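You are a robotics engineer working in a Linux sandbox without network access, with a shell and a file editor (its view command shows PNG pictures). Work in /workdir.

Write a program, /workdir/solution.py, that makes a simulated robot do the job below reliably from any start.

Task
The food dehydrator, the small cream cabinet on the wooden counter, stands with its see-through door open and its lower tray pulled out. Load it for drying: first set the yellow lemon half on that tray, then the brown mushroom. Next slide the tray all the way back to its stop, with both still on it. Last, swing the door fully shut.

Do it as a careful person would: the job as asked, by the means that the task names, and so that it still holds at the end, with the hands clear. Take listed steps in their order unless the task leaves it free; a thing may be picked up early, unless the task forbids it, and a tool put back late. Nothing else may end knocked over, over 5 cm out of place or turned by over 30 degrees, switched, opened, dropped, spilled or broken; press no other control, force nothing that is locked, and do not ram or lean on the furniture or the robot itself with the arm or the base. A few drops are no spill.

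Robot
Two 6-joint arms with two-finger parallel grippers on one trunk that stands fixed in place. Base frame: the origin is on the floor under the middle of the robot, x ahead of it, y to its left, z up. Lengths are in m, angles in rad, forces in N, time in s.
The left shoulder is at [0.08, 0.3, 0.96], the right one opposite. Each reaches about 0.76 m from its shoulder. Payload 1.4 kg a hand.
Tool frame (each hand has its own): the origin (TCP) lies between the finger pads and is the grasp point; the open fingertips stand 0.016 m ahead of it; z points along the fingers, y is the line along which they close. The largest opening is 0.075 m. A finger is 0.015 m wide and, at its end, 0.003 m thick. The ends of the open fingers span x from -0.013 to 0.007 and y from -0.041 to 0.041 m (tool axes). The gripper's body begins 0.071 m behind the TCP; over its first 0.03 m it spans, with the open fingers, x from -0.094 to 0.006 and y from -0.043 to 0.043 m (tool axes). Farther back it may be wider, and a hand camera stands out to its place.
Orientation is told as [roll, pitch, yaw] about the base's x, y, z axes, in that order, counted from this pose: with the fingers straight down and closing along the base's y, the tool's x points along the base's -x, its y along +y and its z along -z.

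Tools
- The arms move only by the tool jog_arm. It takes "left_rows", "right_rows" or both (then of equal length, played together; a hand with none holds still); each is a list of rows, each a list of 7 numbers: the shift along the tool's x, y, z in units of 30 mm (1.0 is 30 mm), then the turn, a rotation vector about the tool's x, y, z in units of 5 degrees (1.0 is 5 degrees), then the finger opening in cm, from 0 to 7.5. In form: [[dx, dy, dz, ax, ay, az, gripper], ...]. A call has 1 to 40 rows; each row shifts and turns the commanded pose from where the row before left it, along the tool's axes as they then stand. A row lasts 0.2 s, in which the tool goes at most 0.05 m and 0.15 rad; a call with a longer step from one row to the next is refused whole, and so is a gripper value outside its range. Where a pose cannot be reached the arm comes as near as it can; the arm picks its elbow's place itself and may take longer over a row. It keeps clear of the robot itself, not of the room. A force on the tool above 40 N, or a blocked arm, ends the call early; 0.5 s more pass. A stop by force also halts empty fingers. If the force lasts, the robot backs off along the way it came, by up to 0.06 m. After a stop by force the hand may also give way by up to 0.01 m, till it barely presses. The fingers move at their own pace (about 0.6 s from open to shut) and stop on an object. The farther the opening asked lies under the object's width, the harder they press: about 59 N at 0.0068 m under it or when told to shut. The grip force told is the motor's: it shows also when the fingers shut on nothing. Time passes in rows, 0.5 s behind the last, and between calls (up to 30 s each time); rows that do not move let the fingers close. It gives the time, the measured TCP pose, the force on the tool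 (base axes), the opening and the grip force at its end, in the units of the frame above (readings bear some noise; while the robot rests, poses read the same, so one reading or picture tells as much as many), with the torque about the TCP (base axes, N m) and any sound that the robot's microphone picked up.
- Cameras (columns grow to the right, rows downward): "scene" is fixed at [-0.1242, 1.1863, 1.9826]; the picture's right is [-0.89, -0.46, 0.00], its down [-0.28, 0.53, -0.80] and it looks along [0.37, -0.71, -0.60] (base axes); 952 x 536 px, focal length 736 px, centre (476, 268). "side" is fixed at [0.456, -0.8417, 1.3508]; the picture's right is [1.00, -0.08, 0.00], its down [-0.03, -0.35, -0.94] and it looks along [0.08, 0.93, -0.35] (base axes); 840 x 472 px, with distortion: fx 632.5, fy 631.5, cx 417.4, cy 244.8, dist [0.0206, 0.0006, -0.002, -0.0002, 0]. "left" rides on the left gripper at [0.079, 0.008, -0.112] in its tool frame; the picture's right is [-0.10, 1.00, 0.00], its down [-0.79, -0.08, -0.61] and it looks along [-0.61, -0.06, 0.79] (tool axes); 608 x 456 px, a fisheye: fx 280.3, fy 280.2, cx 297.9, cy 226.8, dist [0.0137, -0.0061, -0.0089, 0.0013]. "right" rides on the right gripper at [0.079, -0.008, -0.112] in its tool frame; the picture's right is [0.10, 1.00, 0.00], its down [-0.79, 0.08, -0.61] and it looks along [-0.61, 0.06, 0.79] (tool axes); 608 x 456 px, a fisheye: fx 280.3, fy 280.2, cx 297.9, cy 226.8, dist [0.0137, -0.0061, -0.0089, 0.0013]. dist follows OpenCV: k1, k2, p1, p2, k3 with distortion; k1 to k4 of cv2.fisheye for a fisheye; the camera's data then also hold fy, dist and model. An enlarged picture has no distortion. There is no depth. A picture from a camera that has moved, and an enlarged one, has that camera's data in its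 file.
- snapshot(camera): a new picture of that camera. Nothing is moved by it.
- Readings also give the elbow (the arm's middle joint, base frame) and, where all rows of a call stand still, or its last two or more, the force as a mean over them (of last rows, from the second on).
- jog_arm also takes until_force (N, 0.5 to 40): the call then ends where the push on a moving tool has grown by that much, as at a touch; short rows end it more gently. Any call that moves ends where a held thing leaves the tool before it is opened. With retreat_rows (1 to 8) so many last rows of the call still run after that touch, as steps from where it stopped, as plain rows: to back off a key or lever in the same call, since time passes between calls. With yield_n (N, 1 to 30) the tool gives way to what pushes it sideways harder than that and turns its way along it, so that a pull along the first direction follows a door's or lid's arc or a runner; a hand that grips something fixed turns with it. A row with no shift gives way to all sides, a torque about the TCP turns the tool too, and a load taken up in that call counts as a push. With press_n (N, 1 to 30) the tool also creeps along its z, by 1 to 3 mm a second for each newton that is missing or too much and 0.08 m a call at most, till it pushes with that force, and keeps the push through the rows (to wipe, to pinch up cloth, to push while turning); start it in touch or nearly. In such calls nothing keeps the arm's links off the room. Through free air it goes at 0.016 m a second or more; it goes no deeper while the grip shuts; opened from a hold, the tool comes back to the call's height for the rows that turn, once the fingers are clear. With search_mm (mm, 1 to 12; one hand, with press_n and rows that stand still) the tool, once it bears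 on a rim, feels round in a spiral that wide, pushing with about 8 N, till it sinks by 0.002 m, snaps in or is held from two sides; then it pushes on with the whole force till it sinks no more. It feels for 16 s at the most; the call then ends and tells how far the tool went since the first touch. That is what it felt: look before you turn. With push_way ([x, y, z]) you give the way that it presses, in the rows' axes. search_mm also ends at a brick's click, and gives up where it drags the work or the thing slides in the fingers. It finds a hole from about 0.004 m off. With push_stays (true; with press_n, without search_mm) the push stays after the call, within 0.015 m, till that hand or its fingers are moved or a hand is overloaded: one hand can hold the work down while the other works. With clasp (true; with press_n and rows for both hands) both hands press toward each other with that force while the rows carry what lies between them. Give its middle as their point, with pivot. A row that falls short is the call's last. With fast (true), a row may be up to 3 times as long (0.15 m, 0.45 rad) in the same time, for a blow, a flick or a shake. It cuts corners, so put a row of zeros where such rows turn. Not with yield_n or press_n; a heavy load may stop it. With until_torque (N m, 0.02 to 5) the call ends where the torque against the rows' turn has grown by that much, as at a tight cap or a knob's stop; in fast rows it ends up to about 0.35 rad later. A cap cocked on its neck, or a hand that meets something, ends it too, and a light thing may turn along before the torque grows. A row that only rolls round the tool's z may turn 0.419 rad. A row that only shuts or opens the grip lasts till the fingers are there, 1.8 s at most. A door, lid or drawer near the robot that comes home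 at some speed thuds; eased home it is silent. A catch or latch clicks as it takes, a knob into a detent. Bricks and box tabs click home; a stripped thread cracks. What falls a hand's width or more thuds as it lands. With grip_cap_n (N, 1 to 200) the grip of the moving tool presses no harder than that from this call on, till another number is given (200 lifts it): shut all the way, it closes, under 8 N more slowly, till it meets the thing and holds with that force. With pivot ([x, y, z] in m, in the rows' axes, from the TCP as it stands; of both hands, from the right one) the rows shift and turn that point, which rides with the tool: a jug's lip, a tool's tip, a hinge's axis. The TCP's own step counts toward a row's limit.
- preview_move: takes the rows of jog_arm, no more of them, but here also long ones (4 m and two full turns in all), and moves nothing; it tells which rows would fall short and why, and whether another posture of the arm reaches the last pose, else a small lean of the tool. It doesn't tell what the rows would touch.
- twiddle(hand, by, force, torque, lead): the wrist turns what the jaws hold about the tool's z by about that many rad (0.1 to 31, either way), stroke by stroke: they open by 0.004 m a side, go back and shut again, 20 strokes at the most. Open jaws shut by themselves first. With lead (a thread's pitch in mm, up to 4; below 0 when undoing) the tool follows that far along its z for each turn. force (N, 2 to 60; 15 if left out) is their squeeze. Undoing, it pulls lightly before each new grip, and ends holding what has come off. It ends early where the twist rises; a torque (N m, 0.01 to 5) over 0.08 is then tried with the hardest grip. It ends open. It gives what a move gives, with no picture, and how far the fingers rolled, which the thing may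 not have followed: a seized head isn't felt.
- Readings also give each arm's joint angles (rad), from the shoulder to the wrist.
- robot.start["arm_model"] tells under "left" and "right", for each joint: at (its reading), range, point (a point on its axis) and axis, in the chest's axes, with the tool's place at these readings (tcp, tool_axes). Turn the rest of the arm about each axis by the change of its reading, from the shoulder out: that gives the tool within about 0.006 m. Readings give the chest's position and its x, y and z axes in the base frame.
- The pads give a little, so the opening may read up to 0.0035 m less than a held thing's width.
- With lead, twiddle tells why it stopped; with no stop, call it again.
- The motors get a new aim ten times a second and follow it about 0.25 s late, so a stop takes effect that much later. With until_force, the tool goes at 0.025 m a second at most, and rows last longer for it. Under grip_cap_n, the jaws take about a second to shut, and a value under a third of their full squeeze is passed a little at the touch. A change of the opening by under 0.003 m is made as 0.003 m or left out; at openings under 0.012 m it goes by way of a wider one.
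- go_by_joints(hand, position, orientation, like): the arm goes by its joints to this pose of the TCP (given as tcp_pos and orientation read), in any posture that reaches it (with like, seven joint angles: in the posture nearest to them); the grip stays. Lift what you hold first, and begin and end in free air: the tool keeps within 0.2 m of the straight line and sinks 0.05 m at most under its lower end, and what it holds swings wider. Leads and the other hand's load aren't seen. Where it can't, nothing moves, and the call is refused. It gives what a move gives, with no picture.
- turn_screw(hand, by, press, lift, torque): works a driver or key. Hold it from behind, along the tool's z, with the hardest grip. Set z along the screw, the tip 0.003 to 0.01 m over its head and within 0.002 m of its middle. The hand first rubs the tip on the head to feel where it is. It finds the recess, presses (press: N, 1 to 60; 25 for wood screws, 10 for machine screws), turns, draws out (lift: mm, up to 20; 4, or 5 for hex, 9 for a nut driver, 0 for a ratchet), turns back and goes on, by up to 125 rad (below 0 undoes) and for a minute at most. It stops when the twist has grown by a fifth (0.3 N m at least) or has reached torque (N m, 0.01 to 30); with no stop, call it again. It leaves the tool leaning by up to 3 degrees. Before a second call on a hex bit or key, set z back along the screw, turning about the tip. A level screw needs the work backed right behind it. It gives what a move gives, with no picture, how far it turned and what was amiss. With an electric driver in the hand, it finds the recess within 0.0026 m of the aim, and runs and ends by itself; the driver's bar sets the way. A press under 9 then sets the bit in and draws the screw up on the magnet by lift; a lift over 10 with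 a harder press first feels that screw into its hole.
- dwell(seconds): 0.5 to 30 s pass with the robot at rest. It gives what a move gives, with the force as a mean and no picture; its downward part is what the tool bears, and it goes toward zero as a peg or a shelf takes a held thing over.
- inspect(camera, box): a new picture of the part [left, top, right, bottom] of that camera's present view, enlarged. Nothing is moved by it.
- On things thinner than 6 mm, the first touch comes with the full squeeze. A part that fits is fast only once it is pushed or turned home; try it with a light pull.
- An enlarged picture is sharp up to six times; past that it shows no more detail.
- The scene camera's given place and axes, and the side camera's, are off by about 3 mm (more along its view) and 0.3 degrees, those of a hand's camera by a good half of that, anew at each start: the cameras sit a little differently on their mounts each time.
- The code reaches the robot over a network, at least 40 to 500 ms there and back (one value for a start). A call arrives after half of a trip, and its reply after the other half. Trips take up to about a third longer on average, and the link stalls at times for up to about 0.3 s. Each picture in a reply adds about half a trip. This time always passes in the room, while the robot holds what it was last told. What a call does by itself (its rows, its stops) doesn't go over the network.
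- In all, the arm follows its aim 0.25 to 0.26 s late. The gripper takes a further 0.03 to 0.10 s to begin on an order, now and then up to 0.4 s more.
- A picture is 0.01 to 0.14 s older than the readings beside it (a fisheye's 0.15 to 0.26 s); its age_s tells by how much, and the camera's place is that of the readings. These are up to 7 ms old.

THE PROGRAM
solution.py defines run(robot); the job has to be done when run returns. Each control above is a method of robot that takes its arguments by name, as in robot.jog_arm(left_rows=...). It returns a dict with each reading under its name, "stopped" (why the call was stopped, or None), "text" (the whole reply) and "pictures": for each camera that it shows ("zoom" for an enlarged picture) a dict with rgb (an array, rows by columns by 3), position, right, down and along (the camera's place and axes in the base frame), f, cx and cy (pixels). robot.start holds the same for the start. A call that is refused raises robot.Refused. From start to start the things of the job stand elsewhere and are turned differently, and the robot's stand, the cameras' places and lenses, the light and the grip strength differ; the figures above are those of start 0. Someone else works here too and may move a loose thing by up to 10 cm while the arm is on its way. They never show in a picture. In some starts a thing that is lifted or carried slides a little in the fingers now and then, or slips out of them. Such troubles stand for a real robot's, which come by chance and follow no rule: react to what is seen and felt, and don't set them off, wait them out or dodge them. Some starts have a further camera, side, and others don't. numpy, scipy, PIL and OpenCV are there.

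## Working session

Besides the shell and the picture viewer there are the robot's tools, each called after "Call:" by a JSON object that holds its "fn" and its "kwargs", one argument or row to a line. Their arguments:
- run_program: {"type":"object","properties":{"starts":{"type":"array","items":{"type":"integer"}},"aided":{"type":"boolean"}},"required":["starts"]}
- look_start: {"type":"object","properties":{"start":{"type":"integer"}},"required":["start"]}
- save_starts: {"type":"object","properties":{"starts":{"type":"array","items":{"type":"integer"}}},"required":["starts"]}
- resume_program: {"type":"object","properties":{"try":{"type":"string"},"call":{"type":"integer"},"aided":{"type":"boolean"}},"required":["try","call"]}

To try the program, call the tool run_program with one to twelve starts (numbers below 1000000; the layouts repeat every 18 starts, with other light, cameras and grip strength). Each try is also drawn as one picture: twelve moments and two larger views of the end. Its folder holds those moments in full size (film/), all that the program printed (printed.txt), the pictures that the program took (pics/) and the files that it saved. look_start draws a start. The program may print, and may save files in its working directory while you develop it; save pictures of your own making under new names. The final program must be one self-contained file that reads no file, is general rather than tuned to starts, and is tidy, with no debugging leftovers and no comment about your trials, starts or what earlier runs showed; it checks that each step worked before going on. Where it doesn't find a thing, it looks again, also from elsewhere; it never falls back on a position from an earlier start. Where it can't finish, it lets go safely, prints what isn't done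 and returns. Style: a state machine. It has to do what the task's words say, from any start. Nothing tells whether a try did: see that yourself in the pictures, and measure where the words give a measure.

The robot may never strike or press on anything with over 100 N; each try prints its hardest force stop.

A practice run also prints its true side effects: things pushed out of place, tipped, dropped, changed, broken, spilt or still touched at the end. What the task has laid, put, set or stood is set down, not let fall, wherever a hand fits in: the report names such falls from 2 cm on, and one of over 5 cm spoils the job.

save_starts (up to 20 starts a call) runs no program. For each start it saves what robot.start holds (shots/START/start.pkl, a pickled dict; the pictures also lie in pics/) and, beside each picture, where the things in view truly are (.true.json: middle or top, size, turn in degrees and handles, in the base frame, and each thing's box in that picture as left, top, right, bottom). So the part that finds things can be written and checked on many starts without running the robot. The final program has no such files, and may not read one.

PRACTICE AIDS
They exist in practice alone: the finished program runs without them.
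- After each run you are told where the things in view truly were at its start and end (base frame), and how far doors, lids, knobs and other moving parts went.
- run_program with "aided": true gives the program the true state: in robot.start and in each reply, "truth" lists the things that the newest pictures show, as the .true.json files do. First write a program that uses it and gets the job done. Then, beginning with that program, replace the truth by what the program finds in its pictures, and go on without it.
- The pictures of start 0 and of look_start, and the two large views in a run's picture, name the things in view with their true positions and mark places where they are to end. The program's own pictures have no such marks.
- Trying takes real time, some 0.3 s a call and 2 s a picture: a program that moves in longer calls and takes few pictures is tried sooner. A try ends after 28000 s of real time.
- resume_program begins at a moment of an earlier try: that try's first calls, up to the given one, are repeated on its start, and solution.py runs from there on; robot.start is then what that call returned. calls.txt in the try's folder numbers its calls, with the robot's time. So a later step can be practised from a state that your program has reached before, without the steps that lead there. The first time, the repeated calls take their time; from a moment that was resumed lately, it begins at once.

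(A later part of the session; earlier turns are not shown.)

```bash
cd /workdir/dev; cat src/80_job.py
```

```text
# ------------------------------------------------------------------ the job

FOOD = (LEMON, MUSHROOM)            # in the order in which they go on the tray
# Where the hands wait and look from: a place in the cabinet's frame, then heading and tilt in degrees.
LOOKOUTS = [((-0.30, -0.26, 0.17), 10, 42), ((-0.28, -0.12, 0.14), 5, 44), ((-0.30, -0.40, 0.17), 15, 40)]
INTO_CABINET = 1                    # the lookout that shows the whole tray when it is in
LEFT_LOOKOUT = ((-0.34, 0.22, 0.17), -20, 45)
LOADING_TRAVEL = 0.08               # the tray has to be out this far to be loaded
KNUCKLE_FORCE = 15.0                # squeeze of the empty fingers while they push
MOST_VISITS = 16


class Job:
    """The state machine. Each state is a method that returns the next state, or None at the end."""

    def __init__(self, robot):
        self.robot = robot
        readings = dict(robot.start)
        self.arms = self.left, self.right = [Arm(robot, hand, readings) for hand in ("left", "right")]
        self.watching = [name for name in robot.start["pictures"] if name in FIXED_CAMERAS]
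        self.cameras = {}           # fixed cameras: name -> (whole view, its small turn and shift)
        self.cabinet = self.cans = None
        self.food = {}              # kind -> where it lies, as long as it could be in an arm's way
        self.on_tray = dict.fromkeys(FOOD, False)
        self.lookout = self.vain_looks = self.presses = 0
        self.tried = {kind: [] for kind in FOOD}        # the hand's axes at each go for this food
        self.kind = self.grasp = self.load = self.placing = None
        self.tray_in = self.door_shut = False

    def run(self):
        state, visits = self.locate, Counter()
        while state:
            visits[state] += 1
            if visits[state] > MOST_VISITS:
                state = self.give_up
            try:
                state = state()
            except Blocked as trouble:
                print(trouble)
                state = self.recover

    # ---- looking and moving

    def fixed_view(self, picture):
        view = View(picture)
        for arm in self.arms:
            view.block(*arm.balls(), 0.012)
        return view

    def close_ups(self, low, high):
        """Enlarged pictures of a box in the cabinet's frame, from the fixed cameras that see it."""
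        corners = self.cabinet.point(np.stack(combinations(*zip(low, high)), 1))
        views = []
        for name, (whole, error) in self.cameras.items():
            uv = np.clip(whole.project(corners), 0, [whole.width, whole.height])
            if np.ptp(uv, axis=0).min() > 40:
                box = [int(edge) for edge in (*uv.min(0), *uv.max(0))]
                picture = self.robot.inspect(camera=name, box=box)["pictures"]["zoom"]
                views.append(self.fixed_view(moved(picture, turn(error[:3]), picture["position"] + error[3:])))
        return views

    def look(self, arm):
        """Take a hand picture and sight the cabinet in it; returns the view and whether that worked."""
        picture = arm.snapshot()
        view = arm.view(picture)
        if arm is self.right and self.load:
            view.block([self.load.at(arm.pose()).middle], [self.load.kind.radius], 0.004)
        sighted = arm.sight(view, self.cabinet)
        return arm.view(picture), sighted

    def solids(self, arm, without=()):
        """All that the arm has to keep clear of, but for the counter, the lower tray and the door."""
        cabinet = self.cabinet
        fixed = cabinet.shell() + cabinet.tray(upper=True) + [cabinet.dial()] + cabinet.off_limits()
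        cans = [cabinet.counter(piled=CAN_HEIGHT)] if self.cans is None else self.cans
        food = [food.bulk() for kind, food in self.food.items() if kind not in without]
        return fixed + cans + food + [other.bulk() for other in self.arms if other is not arm]

    def move(self, arm, goal, within=0.005):
        load = self.load if arm is self.right else None
        solids = self.solids(arm) + [self.cabinet.counter()] + self.cabinet.tray() + self.cabinet.door()
        arm.go(plan_path(arm, goal, solids, load), CAREFUL if load else FREE, within)

    def withdraw(self, arm):
        """Bring the hand to where it is out of the way and has a view of the cabinet."""
        spot, yaw, tilt = LEFT_LOOKOUT if arm is self.left else LOOKOUTS[self.lookout % len(LOOKOUTS)]
        goal = self.cabinet.point(spot), tool_axes(self.cabinet.yaw + np.radians(yaw), np.radians(tilt))
        if arm.miss(goal) > 0.03:
            self.move(arm, goal, 0.02)

    def find(self, views, kind):
        """Note where this food is; returns whether it was seen. It takes more to believe that it has left the tray."""
        food, score = find_food(views, self.cabinet, kind, self.cans)
        on_tray = self.cabinet.local(food.foot)[2] > TRAY_MESH / 2
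        if score < (0.55 if self.on_tray[kind] and not on_tray else 0.4):
            return False
        self.food[kind], self.on_tray[kind] = food, on_tray
        return True

    def plan_placing(self, load):
        solids = self.solids(self.right, without=[load.kind]) + [self.cabinet.counter()] + self.cabinet.door()
        waiting = [kind for kind in FOOD if kind is not load.kind and not self.on_tray[kind]]
        return plan_placing(self.right, load, self.cabinet, solids, *waiting)

    def spot(self, view, food):
        """Where a hand picture shows the food, or None. If the other food hides it, it is taken to be where it was."""
        for other in self.food.values():
            nearer = np.linalg.norm(other.middle - view.eye) < np.linalg.norm(food.middle - view.eye)
            if nearer and other.kind is not food.kind:
                view.block([other.middle], [other.kind.radius], 0.004)
                if view.shows(view.project(food.kind.outline(food.middle, food.axis, view.eye, 24)[0])).mean() < 0.5:
                    return food
        return spot_food(view, self.cabinet, food)

    def check_load(self, view):
        """See where the food sits in the fingers now, as it may have slid."""
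        arm = self.right
        if not arm.holds:
            raise Blocked(f"the {self.kind.name} has slipped out")
        tcp, axes = arm.pose()
        food = self.spot(view, self.load.at((tcp, axes)))
        if food:
            self.load = replace(self.load, middle=(food.middle - tcp) @ axes)

    # ---- states

    def locate(self):
        """Find the cabinet and its open door."""
        views = {name: self.fixed_view(self.robot.snapshot(camera=name)["pictures"][name]) if name in FIXED_CAMERAS
                 else self.right.view(self.right.snapshot()) for name in self.watching}
        guess = self.cabinet or search_cabinet(list(views.values()), self.robot.start["chest position"])
        cabinet, errors, share = refine_cabinet(list(views.values()), guess)
        if share < 0.55:
            return self.survey if self.cabinet else self.look_around
        self.cabinet = cabinet
        self.cameras = {name: (views[name], error) for name, error in zip(views, errors) if name in FIXED_CAMERAS}
        views = self.close_ups((-0.3, 0.0, 0.0), (0.0, 0.27, DOOR_TOP))
        self.cabinet = find_door(views, cabinet, DOOR_WIDEST - np.radians(np.arange(40)), bias=0.15)
        return self.survey

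    def look_around(self):
        """Raise the right hand close to the chest, so that its camera can help to find the cabinet."""
        arm = self.right
        self.lookout += 1
        spot = arm.kinematics.base + [0.27, 0.06 * (self.lookout % 3), 0.16]
        above = np.array([*arm.pose()[0][:2], spot[2]]), arm.pose()[1]
        arm.go([above, (spot, tool_axes(0.25, np.radians(42)))], FREE, 0.02)
        self.watching = sorted({*self.watching, "right"})
        return self.locate

    def survey(self):
        """Look over the counter and the tray, and choose the next step by what is seen."""
        self.withdraw(self.right)
        view, sighted = self.look(self.right)
        if not sighted:
            return self.look_again
        views = [view] + self.close_ups((-COUNTER_AHEAD, -0.62, 0.0), (0.05, 0.13, 0.05))
        self.cabinet = find_tray(views, self.cabinet)
        self.cans = find_cans(views, self.cabinet)
        seen = [kind for kind in FOOD if self.find(views, kind)]
        self.kind = next((kind for kind in FOOD if not self.on_tray[kind]), None)
        if len(seen) < len(FOOD) and (self.vain_looks < len(LOOKOUTS) or self.kind not in [*seen, None]):
            return self.look_again
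        self.vain_looks = 0
        if self.kind:
            return self.approach if self.cabinet.tray_out > LOADING_TRAVEL else self.give_up
        self.tray_in = self.presses > 0 and self.cabinet.tray_out < 0.003 * self.presses
        return self.swing_door if self.tray_in else self.push_tray

    def look_again(self):
        """Go to the next lookout and begin the search anew."""
        self.lookout += 1
        self.vain_looks += 1
        self.withdraw(self.right)
        return self.locate

    def approach(self):
        """Choose a grasp that also allows setting the food down, and bring the open hand before it."""
        arm, food, cabinet = self.right, self.food[self.kind], self.cabinet
        solids = self.solids(arm, without=[self.kind]) + cabinet.tray() + cabinet.door()
        grasps = plan_grasps(arm, food, cabinet.counter(), solids, self.tried[self.kind])
        self.grasp = max(sorted(grasps, key=lambda grasp: grasp.worth)[-5:],
                         key=lambda grasp: grasp.worth + min(grasp.merit, self.plan_placing(grasp.load).merit))
        self.tried[self.kind].append(self.grasp.axes)
        if self.grasp.merit < -0.003:
            print(f"no way to take the {self.kind.name}")
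            return self.look_again
        arm.open_to(WIDE_OPEN if self.grasp.merit > 0.013 else self.kind.release)
        self.move(arm, shifted(self.grasp.pose(food), self.grasp.approach))
        return self.close_in

    def close_in(self):
        """Bring the fingers round the food, guided by the hand's camera."""
        arm, approach, planned = self.right, self.grasp.approach, self.food[self.kind]
        food = self.spot(self.look(arm)[0], planned)
        if food is None or np.linalg.norm(food.middle - planned.middle) > 0.02:
            return self.survey
        length = np.linalg.norm(approach)
        for start, within in ((length, 0.005), (0.02, 0.006), (0.02, 0.009)):
            pose = self.grasp.pose(food)
            arm.go([shifted(pose, start * unit(approach))], CAREFUL, 0.01)
            arm.slide(pose, -unit(approach), [-0.45 * start, -0.2 * start, 0.0], CREEP)
            food = self.spot(arm.view(arm.snapshot()), food)
            if food is None:
                break
            self.food[self.kind] = food
            if np.linalg.norm(self.grasp.pose(food)[0] - arm.pose()[0]) < within:
                return self.take
        arm.follow([shifted(pose, approach)], CAREFUL)
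        return self.survey

    def take(self):
        """Grip the food lightly and lift it a little."""
        arm, pose, approach = self.right, self.right.pose(), self.grasp.approach
        for opening in (self.kind.pinch, self.kind.pinch - JAW_STEP):
            arm.close_to(opening, self.kind.squeeze)
            if arm.holds:
                break
        else:
            arm.open_to(self.kind.release)
            arm.follow([shifted(pose, approach)], CAREFUL)
            return self.survey
        self.load = Load.of(self.food.pop(self.kind), pose)
        arm.follow([shifted(pose, 0.008 * UP), shifted(pose, 0.6 * approach + 0.008 * UP)], CREEP)
        return self.carry

    def carry(self):
        """Bring the food, low over the counter, to just above a free spot on the tray."""
        arm = self.right
        self.check_load(self.look(arm)[0])
        self.placing = self.plan_placing(self.load)
        self.move(arm, shifted(resting_pose(self.load, self.placing.spot, self.placing.axes), HOVER * UP))
        return self.set_down

    def set_down(self):
        """Lower the food to the tray without pressing it on, which would tip it; let go and lift the hand off."""
        arm = self.right
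        self.check_load(self.look(arm)[0])
        pose = resting_pose(self.load, self.placing.spot, self.placing.axes)
        arm.slide(pose, -UP, [-0.016, -0.008], CREEP)
        for _ in range(2):
            arm.aim = arm.reading()
            arm.follow([shifted(pose, 0.001 * UP)], GLIDE)
            if arm.pose()[0][2] < pose[0][2] + 0.004:
                break
        self.food[self.kind], self.load = self.load.at(arm.pose()), None
        self.on_tray[self.kind] = True
        arm.open_to(self.kind.release)
        arm.follow([shifted(pose, HOVER * UP)], CREEP)
        return self.survey

    def push_tray(self):
        """Push the tray by its front rim, slowly so that the food stays as it is, until it goes no farther."""
        arm, cabinet = self.right, self.cabinet
        inward, travel = cabinet.axes[:, 0], max(cabinet.tray_out, 0.0)
        home = plan_push(arm, cabinet, self.solids(arm, without=FOOD) + [cabinet.counter()] + cabinet.door())
        arm.open_to(PUSH_OPENING)
        self.move(arm, shifted(home, -(travel + RUN_UP) * inward))
        self.look(arm)
        arm.slide(home, inward, [-travel - 0.022, -travel - 0.011], CREEP)
        for depth in [*np.arange(0.015 - travel, -0.03, 0.06), -0.008]:
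            arm.follow([shifted(home, depth * inward)], GLIDE)
            if abs(arm.pose()[0][2] - home[0][2]) > 0.008:
                print("the fingertips have slipped off the tray's rim")
                break
        else:
            depth = arm.press(home, inward, 0.002 + 0.001 * self.presses)
            self.presses += abs(depth) < 0.012
        self.cabinet, self.food = replace(cabinet, tray_out=max(-depth, 0.0)), {}
        arm.go([shifted(home, (depth - 0.06) * inward)], CAREFUL, 0.01)
        arm.open_to(WIDE_OPEN)
        self.lookout = INTO_CABINET
        self.withdraw(arm)
        return self.locate

    def swing_door(self):
        """Push the door toward shut with the arm that gets it farthest."""
        cabinet = self.cabinet
        swings = [plan_swing(arm, cabinet, self.solids(arm) + [cabinet.counter()]) for arm in self.arms]
        arm, poses, end_angle, _ = max(swings, key=lambda swing: swing.merit)
        inward = heading(cabinet.yaw - end_angle)
        if len(poses) < 3:
            raise Blocked("no way to push the door")
        arm.shut(KNUCKLE_FORCE)
        self.move(arm, poses[0], 0.01)
        self.look(arm)
        if end_angle > 0:
            arm.follow(poses, CAREFUL)
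        else:
            arm.follow(poses[:-1], CAREFUL)
            arm.press(poses[-1], inward, 0.003)
        arm.follow([shifted(poses[-1], -0.04 * inward)], CAREFUL)
        self.cabinet = replace(cabinet, door_angle=end_angle)
        self.withdraw(arm)
        return self.check_door

    def check_door(self):
        """See how far the door stands open."""
        views = [self.look(arm)[0] for arm in self.arms] + self.close_ups((-0.2, -0.15, 0.0), (0.0, 0.15, DOOR_TOP))
        self.cabinet = find_door(views, self.cabinet, np.arange(0, DOOR_WIDEST, np.radians(0.5)))
        for arm in self.arms:
            self.withdraw(arm)
        self.door_shut = self.cabinet.door_angle < np.radians(1.2)
        return None if self.door_shut else self.swing_door

    def recover(self):
        """After a stop or a slip, go on from what is left."""
        arm = self.right
        if self.cabinet is None:
            return self.give_up
        if self.tray_in:
            return self.check_door
        if self.load:
            arm.follow([shifted(arm.pose(), 0.012 * UP)], CREEP)
            if arm.holds:
                return self.carry
            self.load = None
        return self.survey

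    def give_up(self):
        """Set down what is held, take the hands away and tell what is left undone."""
        arm = self.right
        with suppress(Blocked):
            if self.load and arm.holds:
                foot = self.load.at(arm.pose()).foot
                over_tray = self.cabinet.tray()[0].hides(foot, foot - UP)
                drop = self.cabinet.local(foot)[2] - over_tray * TRAY_MESH
                arm.follow([shifted(arm.pose(), -drop * UP)], CREEP)
        with suppress(Blocked):
            if self.load:
                self.load = None
                arm.open_to(WIDE_OPEN)
                arm.follow([shifted(arm.pose(), HOVER * UP)], CREEP)
        for arm in self.arms if self.cabinet else []:
            with suppress(Blocked):
                self.withdraw(arm)
        steps = {f"{kind.name} on the tray": self.on_tray[kind] for kind in FOOD}
        steps.update({"tray slid in": self.tray_in, "door shut": self.door_shut})
        print("Not done:", ", ".join(step for step, done in steps.items() if not done))


def run(robot):
    Job(robot).run()
```

```bash
cd /workdir/dev; cat src/30_cabinet.py src/50_control.py
```

```text
# ------------------------------------------------------------------ finding the cabinet

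def box_edges(box, eye, spacing, outline_only):
    """Points and tangents along the box's edges that face the eye."""
    low, high, seen_from = np.array(box.low), np.array(box.high), box.local(eye)
    axes = turn(UP * box.yaw)
    points, tangents = [], []
    for k in range(3):
        i, j = (k + 1) % 3, (k + 2) % 3
        count = max(1, round((high[k] - low[k]) / spacing))
        for a, faces_a in ((low[i], seen_from[i] < low[i]), (high[i], seen_from[i] > high[i])):
            for b, faces_b in ((low[j], seen_from[j] < low[j]), (high[j], seen_from[j] > high[j])):
                if (faces_a != faces_b) if outline_only else (faces_a or faces_b):
                    p = np.empty((count, 3))
                    p[:, i], p[:, j] = a, b
                    p[:, k] = low[k] + (np.arange(count) + 0.5) / count * (high[k] - low[k])
                    points.append(box.origin + p @ axes.T)
                    tangents.append(np.tile(axes[:, k], (count, 1)))
    return np.vstack(points), np.vstack(tangents)


def cabinet_edges(cabinet, eye, spacing):
    """The cabinet's edges that can be seen from the eye: points, tangents, and which are the tray's."""
    d, w, t = CABINET_DEPTH, CABINET_HALF_WIDTH, CABINET_WALL
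    seam, rounding = CAVITY_TOP + t, 0.003
    parts = []
    p, way = box_edges(cabinet.box((0, -w, 0), (d, w, seam)), eye, spacing, False)
    parts.append((p, way, 0))
    head = cabinet.box((rounding, rounding - w, seam), (d - rounding, w - rounding, CABINET_HEIGHT - rounding))
    p, way = box_edges(head, eye, spacing, False)
    above = cabinet.local(p)[:, 2] > seam + 1e-3
    parts.append((p[above], way[above], 0))
    if cabinet.local(eye)[0] < 0:
        p, way = box_edges(cabinet.box((0, t - w, t), (1e-6, w - t, CAVITY_TOP)), eye, spacing, False)
        flat = np.abs(way @ cabinet.axes[:, 0]) < 0.5
        parts.append((p[flat], way[flat], 0))
    for upper in (False, True):
        plate, tab = cabinet.tray(upper)
        p, way = box_edges(plate, eye, spacing * 0.6, True)
        x = cabinet.local(p)[:, 0]
        keep = x < max(plate.low[0] + 1e-3, 0.0)
        parts.append((p[keep], way[keep], not upper))
        p, way = box_edges(tab, eye, spacing * 0.4, True)
        keep = cabinet.local(p)[:, 0] < tab.high[0] - 1e-3
        parts.append((p[keep], way[keep], not upper))
    points, tangents = np.vstack([p for p, _, _ in parts]), np.vstack([way for _, way, _ in parts])
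    on_tray = np.concatenate([np.full(len(p), bool(flag)) for p, _, flag in parts])
    solids = [head] + cabinet.shell()[1:] + cabinet.tray() + cabinet.tray(True)
    solids.append(cabinet.box((0, -w, CAVITY_TOP), (d, w, seam)))
    seen = ~np.any([solid.hides(eye, points) for solid in solids], 0)
    return points[seen], tangents[seen], on_tray[seen]


def mean_edge_score(view, uv, normal, reach):
    """Mean edge score over the last axis; points out of sight count as a little better than no edge."""
    score = np.where(view.shows(uv), view.edge_score(uv, normal, reach), 0.3)
    return score.mean(-1)


def search_cabinet(views, reach_from):
    """Try the cabinet's outline at every place on the counter that the arms could work at."""
    best = (-1.0, None)
    step = 0.012
    offsets = np.stack(np.meshgrid(np.arange(-4, 5) * step, np.arange(-4, 5) * step, [0.0]), -1).reshape(-1, 1, 3)
    for x in np.arange(0.5, 1.0, 9 * step):
        for y in np.arange(-0.45, 0.5, 9 * step):
            for yaw in np.radians([-16, -8, 0, 8, 16]):
                guess = Cabinet(np.array([reach_from[0] + x, reach_from[1] + y, COUNTER_HEIGHT]), yaw, TRAY_TRAVEL - 0.01)
                score = 0
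                for view in views:
                    points, tangents, _ = cabinet_edges(guess, view.eye, 0.03)
                    uv, normal = image_normals(view, points + offsets, tangents)
                    score = score + mean_edge_score(view, uv, normal, int(np.ceil(view.size_of(step * 0.7, guess.origin))))
                k = np.argmax(score)
                if score[k] > best[0]:
                    best = (score[k], replace(guess, origin=guess.origin + offsets[k, 0]))
    return best[1]


def fit_edges(shape_of, views, spread, widths, start=None):
    """Bring a model's edges onto those in the pictures.

    `shape_of(x)` gives, for each view, a function of the unknowns that places the model's edge
    points, and their tangents. The unknowns are `spread` (a matrix) times standard normal numbers.
    Returns the unknowns, their covariance and the share of the points that found their edge.
    """
    z = np.zeros(len(spread)) if start is None else np.linalg.solve(spread, start)
    for width in widths:
        targets, clear, shown = [], [], []
        for view, (place, tangents) in zip(views, shape_of(spread @ z)):
            uv, normal = image_normals(view, place(spread @ z), tangents)
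            offset, quality = view.nearest_edges(uv, normal, width)
            targets.append((view, place, uv + offset[:, None] * normal, normal))
            clear.append(quality * view.shows(uv))
            shown.append(view.shows(uv))
        clear, shown = np.concatenate(clear), np.concatenate(shown)

        def misses(y):
            return np.concatenate([np.sum((view.project(place(spread @ y)) - uv) * normal, -1)
                                   for view, place, uv, normal in targets])

        miss = misses(z)
        slope = np.stack([(misses(z + 1e-2 * e) - miss) / 1e-2 for e in np.eye(len(z))], 1)
        for _ in range(4):
            weight = clear / (1 + (miss / max(0.4 * width, 0.8)) ** 2) / max(0.5 * width, 1.5) ** 2
            stiffness = slope.T @ (weight[:, None] * slope) + np.eye(len(z))
            z = z - np.linalg.solve(stiffness, slope.T @ (weight * miss) + z)
            miss = misses(z)
    found = (np.abs(miss) < 1.5) & (clear > 0.25)
    return spread @ z, spread @ np.linalg.solve(stiffness, spread.T), found.sum() / max(shown.sum(), 20)


def refine_cabinet(views, guess):
    """Fit the cabinet's place, the tray's travel and each camera's own small turn and shift."""
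    def cabinet_of(x):
        return replace(guess, origin=guess.origin + x[:3], yaw=guess.yaw + x[3], tray_out=guess.tray_out + x[4])

    def shape_of(now):
        cabinet, shapes = cabinet_of(now), []
        for k, view in enumerate(views):
            points, tangents, on_tray = cabinet_edges(cabinet, view.eye, 0.012)

            def place(x, local=cabinet.local(points), on_tray=on_tray, eye=view.eye, k=5 + 6 * k):
                p = cabinet_of(x).point(local - np.outer(on_tray, [x[4] - now[4], 0, 0]))
                return eye + (p - eye) @ turn(x[k:k + 3]).T + x[k + 3:k + 6]
            shapes.append((place, tangents))
        return shapes

    doubts = [[np.radians(3)] * 3 + [0.008] * 3 if view.model == "fisheye" else [np.radians(0.3)] * 3 + [0.004] * 3
              for view in views]
    spread = np.concatenate([[0.03, 0.03, 0.001, 0.1, 0.02], *doubts])
    x, _, share = fit_edges(shape_of, views, np.diag(spread), (10, 7, 5, 3, 2, 2))
    return cabinet_of(x), -x[5:].reshape(-1, 6), share


def sight_cabinet(view, tcp, cabinet, effect, covariance):
    """Fit the cabinet's edges in a hand picture.

    The unknowns are the arm's errors, which have this covariance and turn the hand about the TCP
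    and shift it as the matrix `effect` tells, and, last, a change of the tray's travel.
    """
    spread = block_diag(np.linalg.cholesky(covariance), 0.002)
    count = len(spread)

    def edges(now, spacing):
        move = effect @ now[:-1]
        eye = tcp + move[3:] + turn(move[:3]) @ (view.eye - tcp)
        points, tangents, on_tray = cabinet_edges(replace(cabinet, tray_out=cabinet.tray_out + now[-1]), eye, spacing)
        slide = np.outer(on_tray, -cabinet.axes[:, 0])

        def place(x, along=0.0):
            move = x[..., :-1] @ effect.T
            p = points + along * tangents + (x[..., -1, None, None] - now[-1]) * slide
            return tcp + (p - tcp - move[..., None, 3:]) @ turn(move[..., :3])
        return place, tangents @ turn(move[:3])

    place, _ = edges(np.zeros(count), 0.025)
    tries = RANDOM.normal(size=(4000, count))
    for reach, scatter in ((10, 0.35), (7, 0.22), (5, 0.14), (3, 0.08)):
        uv = view.project(place(tries @ spread.T))
        way = view.project(place(tries @ spread.T, 1e-3)) - uv
        score = mean_edge_score(view, uv, np.stack([way[..., 1], -way[..., 0]], -1), reach)
        best = tries[np.argsort(0.002 * np.sum(tries ** 2, -1) - score)[:40]]
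        tries = np.vstack([best, np.repeat(best, 30, 0) + RANDOM.normal(size=(1200, count)) * scatter])
    fits = [fit_edges(lambda now: [edges(now, 0.01)], [view], spread, (7, 5, 3, 2, 2), spread @ start)
            for start in (np.zeros(count), *best[::10])]
    return max(fits, key=lambda fit: fit[2] - 0.003 * np.sum(np.linalg.solve(spread, fit[0]) ** 2))


def outline_score(views, boxes, solids, keep):
    """How well those points of the boxes' outlines that `keep` picks lie on edges in the pictures."""
    scores = []
    for view in views:
        parts = [box_edges(box, view.eye, spacing, True) for box, spacing in zip(boxes, (0.012, 0.005))]
        points, tangents = (np.vstack(column) for column in zip(*parts))
        points, tangents = points[keep(points)], tangents[keep(points)]
        uv, normal = image_normals(view, points, tangents)
        seen = view.shows(uv) & ~np.any([solid.hides(view.eye, points) for solid in solids], 0)
        scores.append(np.where(seen, view.edge_score(uv, normal, 2), 0.25).mean())
    return np.mean(scores)


def door_score(views, cabinet):
    """How well the door's rim and handle fit the pictures."""
    pane, handle = cabinet.door()
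    bar = replace(handle, high=(handle.low[0] + 0.01, *handle.high[1:]))
    return outline_score(views, [pane, bar], cabinet.shell() + cabinet.tray(), lambda p: pane.local(p)[:, 1] < -0.04)


def tray_score(views, cabinet):
    """How well the lower tray's front rim and tab fit the pictures."""
    return outline_score(views, cabinet.tray(), cabinet.shell() + cabinet.tray(upper=True),
                         lambda p: cabinet.local(p)[:, 0] < cabinet.tray_front + 0.001)


def find_door(views, cabinet, angles, bias=0.0):
    """The cabinet with its door at the likeliest of these angles; `bias` favours the wider ones."""
    options = [replace(cabinet, door_angle=angle) for angle in angles]
    return max(options, key=lambda option: door_score(views, option) + bias * option.door_angle)


def find_tray(views, cabinet):
    """The cabinet with its lower tray at the likeliest place along its runners."""
    options = [replace(cabinet, tray_out=travel) for travel in np.arange(-0.004, TRAY_TRAVEL, 0.002)]
    return max(options, key=lambda option: tray_score(views, option))


# ------------------------------------------------------------------ moving an arm

ROW_SHIFT, ROW_TURN, MOST_ROWS = 0.03, np.radians(5), 40
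FREE, CAREFUL, CREEP, GLIDE = 0.028, 0.012, 0.005, 0.003            # tool travel in one row
JAW_STEP = 0.003                    # the least change of opening that the gripper makes
FRICTION_LAG = np.radians([0.17, 0.65, 0.42, 0.38, 0.28, 0.3])      # each joint trails its command by so much
FIRST_DOUBT = np.concatenate([np.radians([1.0, 1.0, 1.2, 2.5, 2.5, 2.5]), [0.007, 0.007, 0.003]])
DRIFT = np.concatenate([np.radians([0.3, 0.3, 0.4, 0.8, 0.8, 0.8]), [0.001, 0.001, 0.001]])


class Blocked(Exception):
    """A move met something or lost its load, or no free way was found."""


def shifted(pose, shift):
    return pose[0] + shift, pose[1]


class Arm:
    """One arm. Its poses are the hand's true ones, as far as the sightings so far tell."""

    def __init__(self, robot, hand, readings):
        self.robot, self.hand, self.readings = robot, hand, readings
        self.kinematics = Kinematics(robot.start, hand)
        self.errors, self.covariance = np.zeros(len(FIRST_DOUBT)), np.diag(FIRST_DOUBT ** 2)
        self.opening = self.width
        self.aim = self.reading()       # the reading that the present command gives in free air
        self.drag = np.zeros(6)         # which way friction holds each joint back, from -1 to 1

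    @property
    def width(self):
        return float(np.clip(self.readings[f"{self.hand}_grip_width"], 0, WIDE_OPEN))

    @property
    def holds(self):
        """Whether the fingers press on something as thick as the food."""
        return self.width > 0.025 and self.readings[f"{self.hand}_gripper_force"] > 0.45

    @property
    def force(self):
        return np.array(self.readings[f"{self.hand}_wrist_force"])

    def reading(self):
        angles = self.readings[f"{self.hand}_orientation"]
        axes = Rotation.from_euler("xyz", angles).as_matrix() @ FINGERS_DOWN
        return np.array(self.readings[f"{self.hand}_tcp_pos"]), axes

    def pose(self):
        tcp, axes = self.reading()
        error = self.kinematics.effect(tcp, axes) @ self.errors
        return tcp + error[3:], turn(error[:3]) @ axes

    def balls(self):
        return self.kinematics.balls(*self.pose(), self.width)

    def bulk(self):
        """The arm as an obstacle to the other one."""
        centres, radii = self.balls()
        keep = [2, 14, 22, 34, 37, *range(-11, -3)]
        return Balls(centres[keep], np.maximum(radii[keep], 0.05))

    def reading_for(self, tcp, axes):
        read_tcp, read_axes = tcp, axes
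        for _ in range(3):
            error = self.kinematics.effect(read_tcp, read_axes) @ self.errors
            read_tcp, read_axes = tcp - error[3:], turn(-error[:3]) @ axes
        return read_tcp, read_axes

    def command(self):
        tcp, axes = self.aim
        lead = self.kinematics.effect(tcp, axes)[:, :6] @ (FRICTION_LAG * self.drag)
        return tcp + lead[3:], turn(lead[:3]) @ axes

    def jog(self, rows, openings=None, **limits):
        """Play rows of [shift, turn]; returns why they were stopped, or None."""
        rows = [[*map(float, row), 100 * float(opening)]
                for row, opening in zip(rows, openings or [self.opening] * len(rows))]
        for first in range(0, len(rows), MOST_ROWS):
            try:
                reply = self.robot.jog_arm(**{f"{self.hand}_rows": rows[first:first + MOST_ROWS]}, **limits)
            except self.robot.Refused as refusal:
                reply = {"stopped": str(refusal)}
            self.readings.update(reply)
            if reply["stopped"]:
                self.aim, self.drag = self.reading(), np.zeros(6)
                return reply["stopped"]
            if "out of reach" in reply["text"]:
                self.aim = self.reading()
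        return None

    def follow(self, poses, step):
        """Go through the poses in straight lines, leading each joint by what friction takes."""
        rows, travel, command = [], 0.0, self.command()
        for pose in poses:
            (tcp, axes), (to_tcp, to_axes) = self.aim, self.reading_for(*pose)
            shift, twist = to_tcp - tcp, rotvec(to_axes @ axes.T)
            count = int(max(np.linalg.norm(shift) / step, np.linalg.norm(twist) / min(5 * step, 0.1))) + 1
            for share in np.arange(1, count + 1) / count:
                self.aim = tcp + share * shift, turn(share * twist) @ axes
                effect = self.kinematics.effect(*self.aim)[:, :6]
                joints = np.linalg.lstsq(effect, np.concatenate([twist, shift]) / count, rcond=1e-3)[0]
                self.drag = np.clip(self.drag + 8 * joints / FRICTION_LAG, -1, 1)
                (was, was_axes), command = command, self.command()
                rows.append(np.concatenate([(command[0] - was) @ was_axes / ROW_SHIFT,
                                            rotvec(was_axes.T @ command[1]) / ROW_TURN]))
            travel += np.linalg.norm(shift) + 0.15 * np.linalg.norm(twist)
        self.covariance = self.covariance + np.diag(DRIFT ** 2) * (min(travel, 0.3) / 0.3)
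        stopped = self.jog(rows + [np.zeros(6)])
        if stopped:
            raise Blocked(f"the {self.hand} arm: {stopped}")

    def go(self, poses, step, within=0.005):
        """Go through the poses in free air, then make up for what the soft joints leave of the last one."""
        self.follow(poses, step)
        for _ in range(3):
            self.aim = self.reading()
            if self.miss(poses[-1]) < within:
                break
            self.follow(poses[-1:], CAREFUL)

    def slide(self, pose, way, stations, step):
        """Go along a line to these distances past the pose, steering back onto the line at each."""
        for distance in stations:
            self.follow([shifted(pose, distance * way)], step)
            stray = self.reading()[0] - self.aim[0]
            self.aim = shifted(self.aim, np.clip(stray - (stray @ way) * way, -0.008, 0.008))

    def press(self, pose, way, give):
        """Push on from just before the pose until the hand is held back by `give`; returns how far past it that is."""
        least_lag = np.inf
        for depth in np.arange(-0.006, 0.04, 0.6 * give):
            self.follow([shifted(pose, depth * way)], GLIDE)
            reached = (self.pose()[0] - pose[0]) @ way
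            least_lag = min(least_lag, depth - reached)
            held_back = depth - reached > least_lag + give and reached > -0.007
            if held_back or reached > 0.014 or -self.force @ way > 30:
                break
        return reached

    def miss(self, pose):
        tcp, axes = self.pose()
        return max(np.linalg.norm(pose[0] - tcp), 0.1 * np.linalg.norm(rotvec(pose[1] @ axes.T)))

    def open_to(self, opening):
        self.opening = opening
        self.jog([np.zeros(6)] * 2)

    def close_to(self, opening, force):
        """Close in short steps and no farther than this, so that the jaws can't snap at a thing, even if it slides."""
        steps = np.arange(opening, max(self.opening, opening + JAW_STEP), JAW_STEP)[::-1]
        self.opening = opening
        self.jog([np.zeros(6)] * (len(steps) + 3), [*steps] + [opening] * 3, grip_cap_n=force)

    def shut(self, force):
        self.opening = 0.0
        self.jog([np.zeros(6)] * 3, grip_cap_n=force)

    def snapshot(self):
        return self.robot.snapshot(camera=self.hand)["pictures"][self.hand]

    def view(self, picture):
        """A picture just taken by this hand, with its camera where it truly is."""
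        (read_tcp, read_axes), (tcp, axes) = self.reading(), self.pose()
        twist = axes @ read_axes.T
        return hand_view(moved(picture, twist, tcp + twist @ (picture["position"] - read_tcp)), tcp, axes, self.width)

    def sight(self, view, cabinet):
        """Learn the arm's errors from the cabinet in a hand picture; returns whether that worked."""
        effect = self.kinematics.effect(*self.reading())
        change, covariance, share = sight_cabinet(view, self.pose()[0], cabinet, effect, self.covariance)
        if share < 0.55:
            return False
        self.errors = self.errors + change[:-1]
        self.covariance = covariance[:-1, :-1] + np.diag(DRIFT ** 2) * 0.1
        return True
```

```bash
cd /workdir/dev; cat src/60_plan.py; cat smoke.py replay.py
```

```text
# ------------------------------------------------------------------ planning

FINGER_COUNT = 2 * len(FINGER_BALLS)
USUAL_TILT = np.radians(55)
CARRY_HEIGHT = COUNTER_HEIGHT + 0.04
HOVER = 0.028                       # a load waits this high over the tray
RUN_UP, DOOR_RUN_UP = 0.04, 0.027   # a push begins this far before the tray, or the door
PUSH_OPENING = 0.005
HAND_OVER = np.radians(25)          # an arm that can't shut the door leaves it at least this wide


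@dataclass(frozen=True, eq=False)
class Load:
    """Food in the hand. All is in the tool frame; `plumb` was upright while the food still rested."""
    kind: Kind
    middle: np.ndarray
    axis: np.ndarray
    plumb: np.ndarray

    @classmethod
    def of(cls, food, pose):
        tcp, axes = pose
        return cls(food.kind, (food.middle - tcp) @ axes, food.axis @ axes, UP @ axes)

    def at(self, pose):
        tcp, axes = pose
        return Food(self.kind, tcp + axes @ self.middle, axes @ self.axis)

    @property
    def level_tilt(self):
        """The hand's tilt at which the food lies as it lay."""
        return np.arctan2(-self.plumb[0], -self.plumb[2])

    def points(self):
        kind = self.kind
        side = unit(np.cross(self.axis, [0.01, 1.0, 0.0]))
        ring = heading(np.arange(8) * np.pi / 4)[:, :2] @ np.stack([side, np.cross(self.axis, side)])
        rims = [(kind.stand, 0.0), *kind.profile[[0, 6, -1]]]
        return self.middle + np.vstack([r * ring + (z - kind.middle) * self.axis for r, z in rims])


def clearance(arm, tcp, axes, opening, solids, touchable=(), load=None):
    """The least gap between the arm and the solids. Fingers and load may meet the touchable ones."""
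    centres, radii = arm.kinematics.balls(tcp, axes, opening)
    gaps = [(solid.distance(centres[..., FINGER_COUNT:, :]) - radii[FINGER_COUNT:]).min(-1) for solid in touchable]
    if load:
        points = tcp[..., None, :] + load.points() @ np.swapaxes(axes, -1, -2)
        centres, radii = np.concatenate([centres, points], -2), np.concatenate([radii, np.zeros(points.shape[-2])])
    gaps += [(solid.distance(centres) - radii).min(-1) for solid in solids]
    return np.min(gaps, 0)


def spare_reach(arm, tcp, axes):
    """Reach in hand at true poses, for which the motors have to read a little otherwise."""
    middle = np.unravel_index(np.argmax(arm.kinematics.solve(tcp, axes).spare), tcp.shape[:-1])
    error = arm.kinematics.effect(tcp[middle], axes[middle]) @ arm.errors
    return arm.kinematics.solve(tcp - error[3:], turn(-error[:3]) @ axes).spare


def plan_path(arm, goal, solids, load=None, margin=0.03):
    """A smooth way to the goal pose that keeps clear of the solids; a load is kept level and low."""
    (tcp, axes), (to_tcp, to_axes), opening = arm.pose(), goal, arm.width
    twist = rotvec(to_axes @ axes.T)
    knots = np.linspace(0, 1, 5)

    def paths(bends, count):
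        s = np.linspace(0, 1, count + 1)
        blend = np.stack([np.interp(s, knots, e) for e in np.eye(len(knots))[1:-1]], 1)
        bend = blend @ bends
        twists = turn(bend[..., 3:].reshape(-1, 3)).reshape(bend.shape[:2] + (3, 3))
        return tcp + s[:, None] * (to_tcp - tcp) + bend[..., :3], twists @ turn(s[:, None] * twist) @ axes

    def costs(bends):
        p, r = paths(bends, 24)
        gap = clearance(arm, p, r, opening, solids, load=load)
        spare = arm.kinematics.solve(p, r).spare
        reach_wanted = np.minimum(0.015, np.linspace(spare[0, 0], spare[0, -1], p.shape[1]))
        steps = np.linalg.norm(np.diff(p, axis=1), axis=-1) + 0.08 * np.linalg.norm(np.diff(r, axis=1), axis=(-2, -1))
        danger = (np.maximum(1 - gap / margin, 0) ** 3 * 12 + np.maximum(reach_wanted - spare, 0) * 1500)
        if load:
            danger = danger + 15 * np.maximum((p + r @ load.middle)[..., 2] - load.kind.middle - CARRY_HEIGHT, 0)
        return np.sum((steps + 0.004) * (1 + np.maximum(danger[:, 1:], danger[:, :-1])), 1) + 3 * np.sum(steps ** 2, 1)

    spread = np.array([0.06, 0.06, 0.06] + ([0.0, 0.0, 0.25] if load else [0.25] * 3))
    best = np.zeros((1, 3, 6))
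    for scale in (1.0, 1.0, 0.6, 0.4, 0.3, 0.2, 0.15, 0.1):
        noise = 0.7 * (RANDOM.normal(size=(100, 3, 6)) + RANDOM.normal(size=(100, 1, 6))) * spread * scale
        tries = np.concatenate([best, best[RANDOM.integers(len(best), size=100)] + noise])
        best = tries[np.argsort(costs(tries))[:6]]
    p, r = (a[0] for a in paths(best[:1], 48))
    gap = clearance(arm, p, r, opening, solids, load=load)
    if gap.min() < min(0.004, gap[0] - 0.002, gap[-1] - 0.002):
        raise Blocked(f"no free way for the {arm.hand} arm")
    return list(zip(p[12::12], r[12::12])) if not load else list(zip(p[6::6], r[6::6]))


def bearing(arm, point):
    offset = point - arm.kinematics.base
    return np.arctan2(offset[..., 1], offset[..., 0])


def merit(gap, spare):
    """Plans are ranked by their tightest spot; below 0 they won't do."""
    gap, spare = np.minimum(gap, 0.02), np.minimum(1.5 * (spare - 0.002), 0.02)
    return np.minimum(gap, spare) + 0.1 * (gap + spare)


def stroke(tcp, axes, way, count):
    """Poses along a straight way from each pose; the first index runs along the way."""
    line = tcp + np.linspace(0, 1, count)[:, None, None] * way
    return line, np.broadcast_to(axes, line.shape + (3,))


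def grasp_pose(food, axes, pad):
    kind = food.kind
    return food.middle + (kind.grip_height - kind.middle) * food.axis - axes @ pad, axes


class Grasp(NamedTuple):
    axes: np.ndarray
    pad: np.ndarray
    approach: np.ndarray            # from the grasp back to where the last, straight stretch begins
    load: Load
    merit: float
    worth: float                    # the merit less what is awkward about it

    def pose(self, food):
        return grasp_pose(food, self.axes, self.pad)


def plan_grasps(arm, food, support, solids, tried):
    """For each tilt of the hand, the best way to take the food, with the hand's camera looking on.

    `tried` holds the hand's axes at earlier goes; other ones are preferred.
    """
    grasps = []
    swing, slope = combinations(np.radians(np.arange(-60, 61, 7.5)), np.radians([20, 45, 70, 90]))
    yaw = bearing(arm, food.middle) + swing
    approach = 0.055 * (np.sin(slope)[:, None] * UP - np.cos(slope)[:, None] * heading(yaw))
    for tilt, pad in product(np.radians(np.arange(20, 66, 2.5)), food.kind.pads):
        tcp, axes = grasp_pose(food, tool_axes(yaw, tilt), pad)
        line, along = stroke(tcp, axes, approach, 5)
        load = Load.of(Food.resting(food.kind, food.foot), (tcp[0], axes[0]))
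        gap = np.minimum(clearance(arm, line, along, food.kind.release, solids, [support]).min(0),
                         clearance(arm, line[2:], along[2:], food.kind.width, solids, load=load).min(0))
        eye = tcp + axes @ CAMERA_IN_TOOL
        gap = np.minimum(gap, 1.5 * (eye[:, 2] - food.foot[2] - 0.003))
        merits = merit(gap, spare_reach(arm, line, along).min(0))
        sight = stroke(eye, axes, 0.75 * (food.middle - eye), 6)[0][1:]
        hidden = np.clip(0.015 - np.min([solid.distance(sight) for solid in solids], (0, 1)), 0, 0.025)
        repeats = sum(np.exp(-20 * np.sum((axes - earlier) ** 2, (1, 2))) for earlier in tried)
        worth = merits - (0.004 * abs(tilt - USUAL_TILT) + 0.003 * np.abs(swing) + 0.002 * np.abs(slope - 0.9)
                          + 0.6 * pad[2] + 0.02 * (axes[:, :, 1] @ food.axis) ** 2 + 0.35 * hidden + 0.003 * repeats)
        k = np.argmax(worth)
        grasps.append(Grasp(axes[k], pad, approach[k], Load.of(food, (tcp[k], axes[k])), merits[k], worth[k]))
    return grasps


def resting_pose(load, spot, axes):
    """The pose in which the load just touches the surface at the spot."""
    return spot + load.kind.depth(axes @ load.axis)[..., None] * UP - axes @ load.middle, axes


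class Placing(NamedTuple):
    spot: np.ndarray
    axes: np.ndarray
    merit: float


def placing_options(arm, load, cabinet, solids, leans=(0.0,)):
    """All ways to set the load on the tray: spots, hand poses and merits."""
    inset = 0.04
    x, y, swing, lean = combinations(np.arange(cabinet.tray_front + inset, -0.01, 0.017),
                                     np.linspace(inset - TRAY_HALF_WIDTH, TRAY_HALF_WIDTH - inset, 10),
                                     np.radians([-24, -12, 0, 12, 24]), leans)
    spots = cabinet.point(np.stack([x, y, np.full_like(x, TRAY_MESH)], 1))
    tcp, axes = resting_pose(load, spots, tool_axes(bearing(arm, spots) + swing, load.level_tilt + lean))
    line, along = stroke(tcp, axes, HOVER * UP, 2)
    gap = clearance(arm, line, along, load.kind.release, solids, cabinet.tray(), load).min(0)

    def within_rim(x, y):
        return np.minimum(TRAY_HALF_WIDTH - np.abs(y), x - cabinet.tray_front)

    fingers = cabinet.local(arm.kinematics.balls(tcp, axes, load.kind.release)[0][:, :FINGER_COUNT])
    finger_gap = np.where(fingers[..., 2] < TRAY_RIM + 0.008, within_rim(fingers[..., 0], fingers[..., 1]) - 0.006, 1.0)
    score = merit(np.minimum(gap, finger_gap.min(1)), spare_reach(arm, line, along).min(0))
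    score += 0.15 * np.minimum(within_rim(x, y) - 0.06, 0) - 0.003 * np.abs(swing)
    return spots, tcp, axes, score - 0.008 * np.abs(lean) / load.kind.may_lean


def plan_placing(arm, load, cabinet, solids, next_kind=None):
    """The best place on the tray, which leaves room for the thing that comes next."""
    kind = load.kind
    spots, _, axes, score = placing_options(arm, load, cabinet, solids, kind.may_lean * np.array([-0.5, 0, 0.5, 1]))
    if next_kind:
        sample = Food.resting(next_kind, np.zeros(3))
        next_load = Load.of(sample, grasp_pose(sample, tool_axes(0.0, USUAL_TILT), next_kind.pads[0]))
        later_spots, tcp, later_axes, later = placing_options(arm, next_load, cabinet, solids)
        best = np.argsort(-later)[:60]
        centres, radii = arm.kinematics.balls(tcp[best], later_axes[best], next_kind.release)
        for spot in np.unique(spots, axis=0):
            gap = np.minimum((Food.resting(kind, spot).bulk().distance(centres) - radii).min(1),
                             np.linalg.norm(later_spots[best] - spot, axis=1) - kind.radius - next_kind.radius)
            here = np.all(spots == spot, 1)
            left = np.minimum(later[best], 1.2 * gap).max()
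            score[here] = 0.7 * np.minimum(score[here], left) + 0.15 * (score[here] + left)
    k = np.argmax(score)
    return Placing(spots[k], axes[k], score[k])


def touch_pose(point, inward, axes, opening):
    """The pose in which the fingertips meet, about this point, an upright face that is pushed `inward`."""
    corners = tip_corners(opening) @ np.swapaxes(axes, -1, -2)
    middle = corners.mean(-2)
    lead = np.sum((corners - middle[..., None, :]) * inward[..., None, :], -1).max(-1, keepdims=True)
    return point - middle - lead * inward, axes


def plan_push(arm, cabinet, solids):
    """The pose that ends the push on the tray's front rim.

    One fingertip stands over the other, so that one of them meets the thin rim flat on. The wrist
    is as nearly behind them as can be, or it would give way.
    """
    side, tilt, roll, yaw = combinations([-0.095, -0.075, -0.06, 0.06, 0.075], np.radians([70, 74, 78, 82]),
                                         np.radians([-90, 90]), np.radians(np.arange(-20, 41, 5)))
    rim = cabinet.point([TRAY_HOME, 0, (TRAY_BOTTOM + TRAY_RIM) / 2]) + side[:, None] * cabinet.axes[:, 1]
    inward = cabinet.axes[:, 0]
    tcp, axes = touch_pose(rim, inward, tool_axes(cabinet.yaw + yaw, tilt, roll), PUSH_OPENING)
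    line, along = stroke(tcp + 0.005 * inward, axes, -(cabinet.tray_out + RUN_UP) * inward, 12)
    gap = clearance(arm, line, along, PUSH_OPENING, solids).min(0)
    lever = np.linalg.norm(np.cross(axes @ WRIST_IN_TOOL, inward), axis=-1)
    k = np.argmax(merit(gap + 0.006, spare_reach(arm, line, along).min(0)) - 0.2 * lever - 0.03 * np.abs(side))
    return tcp[k], axes[k]


def door_touch(arm, cabinet, angle, short, radius, height, tilt, slant):
    """The pose in which the shut fingers stand `short` of the door's outer face, at most `slant` off square."""
    inward = cabinet.yaw - angle
    point = (cabinet.point(HINGE) + np.multiply.outer(radius, heading(inward - np.pi / 2))
             + np.multiply.outer(height, UP) - (DOOR_HALF_THICKNESS + short) * heading(inward))
    yaw = np.clip(bearing(arm, point), inward - slant, inward + slant)
    return touch_pose(point, heading(inward), tool_axes(yaw, tilt), 0.0)


class Swing(NamedTuple):
    arm: Arm
    poses: list                     # from clear of the door to where this arm leaves it
    end_angle: float
    merit: float


def plan_swing(arm, cabinet, solids):
    """The push on the door's outer face with which this arm brings it farthest toward shut."""
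    options = combinations(np.arange(0.1, 0.235, 0.022), [0.115, 0.14, 0.165],
                           np.radians([55, 68, 80]), np.radians([30, 42, 54]))
    count = int(cabinet.door_angle / np.radians(6)) + 2
    angles = np.array([cabinet.door_angle, *np.linspace(cabinet.door_angle, 0, count)])
    stations = list(zip(angles, [DOOR_RUN_UP] + [0.0] * count))
    merits = []
    for angle, short in stations:
        tcp, axes = door_touch(arm, cabinet, angle, short, *options)
        pane, handle = replace(cabinet, door_angle=angle).door()
        gap = np.minimum(clearance(arm, tcp, axes, 0.0, [handle], [pane]),
                         clearance(arm, tcp - 0.008 * heading(cabinet.yaw - angle), axes, 0.0, solids))
        merits.append(merit(gap, spare_reach(arm, tcp, axes) - 0.005))
    merits = np.minimum.accumulate(merits, 0)
    radius = options[0]
    fits = (merits > 0.008) & ((angles[:, None] > HAND_OVER) | (radius > 0.17))
    last = np.where(fits[-1], len(angles) - 1, np.sum(fits & (angles[:, None] > HAND_OVER), 0) - 1)
    score = np.where(last > 1, merits[last, np.arange(len(last))] + 0.1 * radius - 0.2 * angles[last], -1.0)
    k = np.argmax(score)
    poses = [door_touch(arm, cabinet, *station, *(values[k] for values in options)) for station in stations]
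    return Swing(arm, poses[:last[k] + 1], angles[last[k]], score[k])
"""Loose replay: kinematic fake arm + pictures from the log nearest in pose; catches exceptions only."""
from lib import *
import tempfile
L=getlog(sys.argv[1]); st=L[0][2]
class Fake:
    class Refused(Exception): pass
    def __init__(s): s.start=st; s.r={k:v for k,v in st.items() if k!='pictures'}; s.P={h:pose_of(st,h) for h in('left','right')}
    def jog_arm(s,**k):
        for h in s.P:
            p,R=s.P[h]
            for row in k.get(h+'_rows',[]):
                assert np.linalg.norm(row[:3])*.03<=.05 and np.linalg.norm(row[3:6])*ROW_TURN<=.15,row
                p=p+R@np.array(row[:3])*.03; R=R@turn(np.array(row[3:6])*ROW_TURN); s.r[h+'_grip_width']=row[6]/100 or .05; s.r[h+'_gripper_force']=3.*(row[6]<5.2)
            s.P[h]=p,R; s.r[h+'_tcp_pos']=p; s.r[h+'_orientation']=Rotation.from_matrix(R@FINGERS_DOWN).as_euler('xyz')
        return {**s.r,'stopped':None,'text':''}
    def snapshot(s,camera): return st if camera in('scene','side','left') else next(r for n,k,r in L if n=='snapshot' and k['camera']==camera)
    def inspect(s,camera,box): return min((x for x in L if x[0]=='inspect' and x[1]['camera']==camera),key=lambda x:np.abs(np.subtract(x[1]['box'],box)).sum())[2]
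os.chdir(tempfile.mkdtemp()); G={}; exec(open('/workdir/dev/_sol.py').read()+open('/workdir/dev/x_dev.py').read(),G)
rec=G['_Rec'](Fake()); j=G['Job'](rec); G['_J'][0]=j
G['spot_food']=lambda v,c,f:f
G['Arm'].sight=lambda *a:True
t=time.time()
def do(n):
    global t
    r=getattr(j,n)(); print(n,'->',r and r.__name__,f'{time.time()-t:.1f}s'); t=time.time()
for n in 'locate survey approach close_in take carry set_down'.split(): do(n)
j.kind=G['MUSHROOM']
for n in 'approach close_in take recover carry set_down push_tray swing_door check_door give_up'.split(): do(n)
os.system('grep find_ dev.txt')
"""replay.py RUN : rerun dev build on a log (same calls), in a temp dir; leaves cases.pkl in the run folder"""
from lib import *
import tempfile,shutil
class Replay:
    class Refused(Exception): pass
    def __init__(s,L): s.L=L; s.start=L[0][2]; s.i=0
    def __getattr__(s,n):
        def f(**k):
            s.i+=1
            if s.i>=len(s.L) or s.L[s.i][0]!=n: raise SystemExit(f'diverged at {s.i}')
            return s.L[s.i][2]
        return f
run=sys.argv[1]; L=getlog(run); d=tempfile.mkdtemp(); os.chdir(d)
G={}; exec(open('/workdir/dev/_sol.py').read()+open('/workdir/dev/x_dev.py').read(),G)
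try: G['run'](Replay(L))
except SystemExit as e: print(e)
shutil.copy('cases.pkl',f'/workdir/runs/{run}/cases.pkl'); shutil.copy('dev.txt',f'/workdir/runs/{run}/replay.txt')
```

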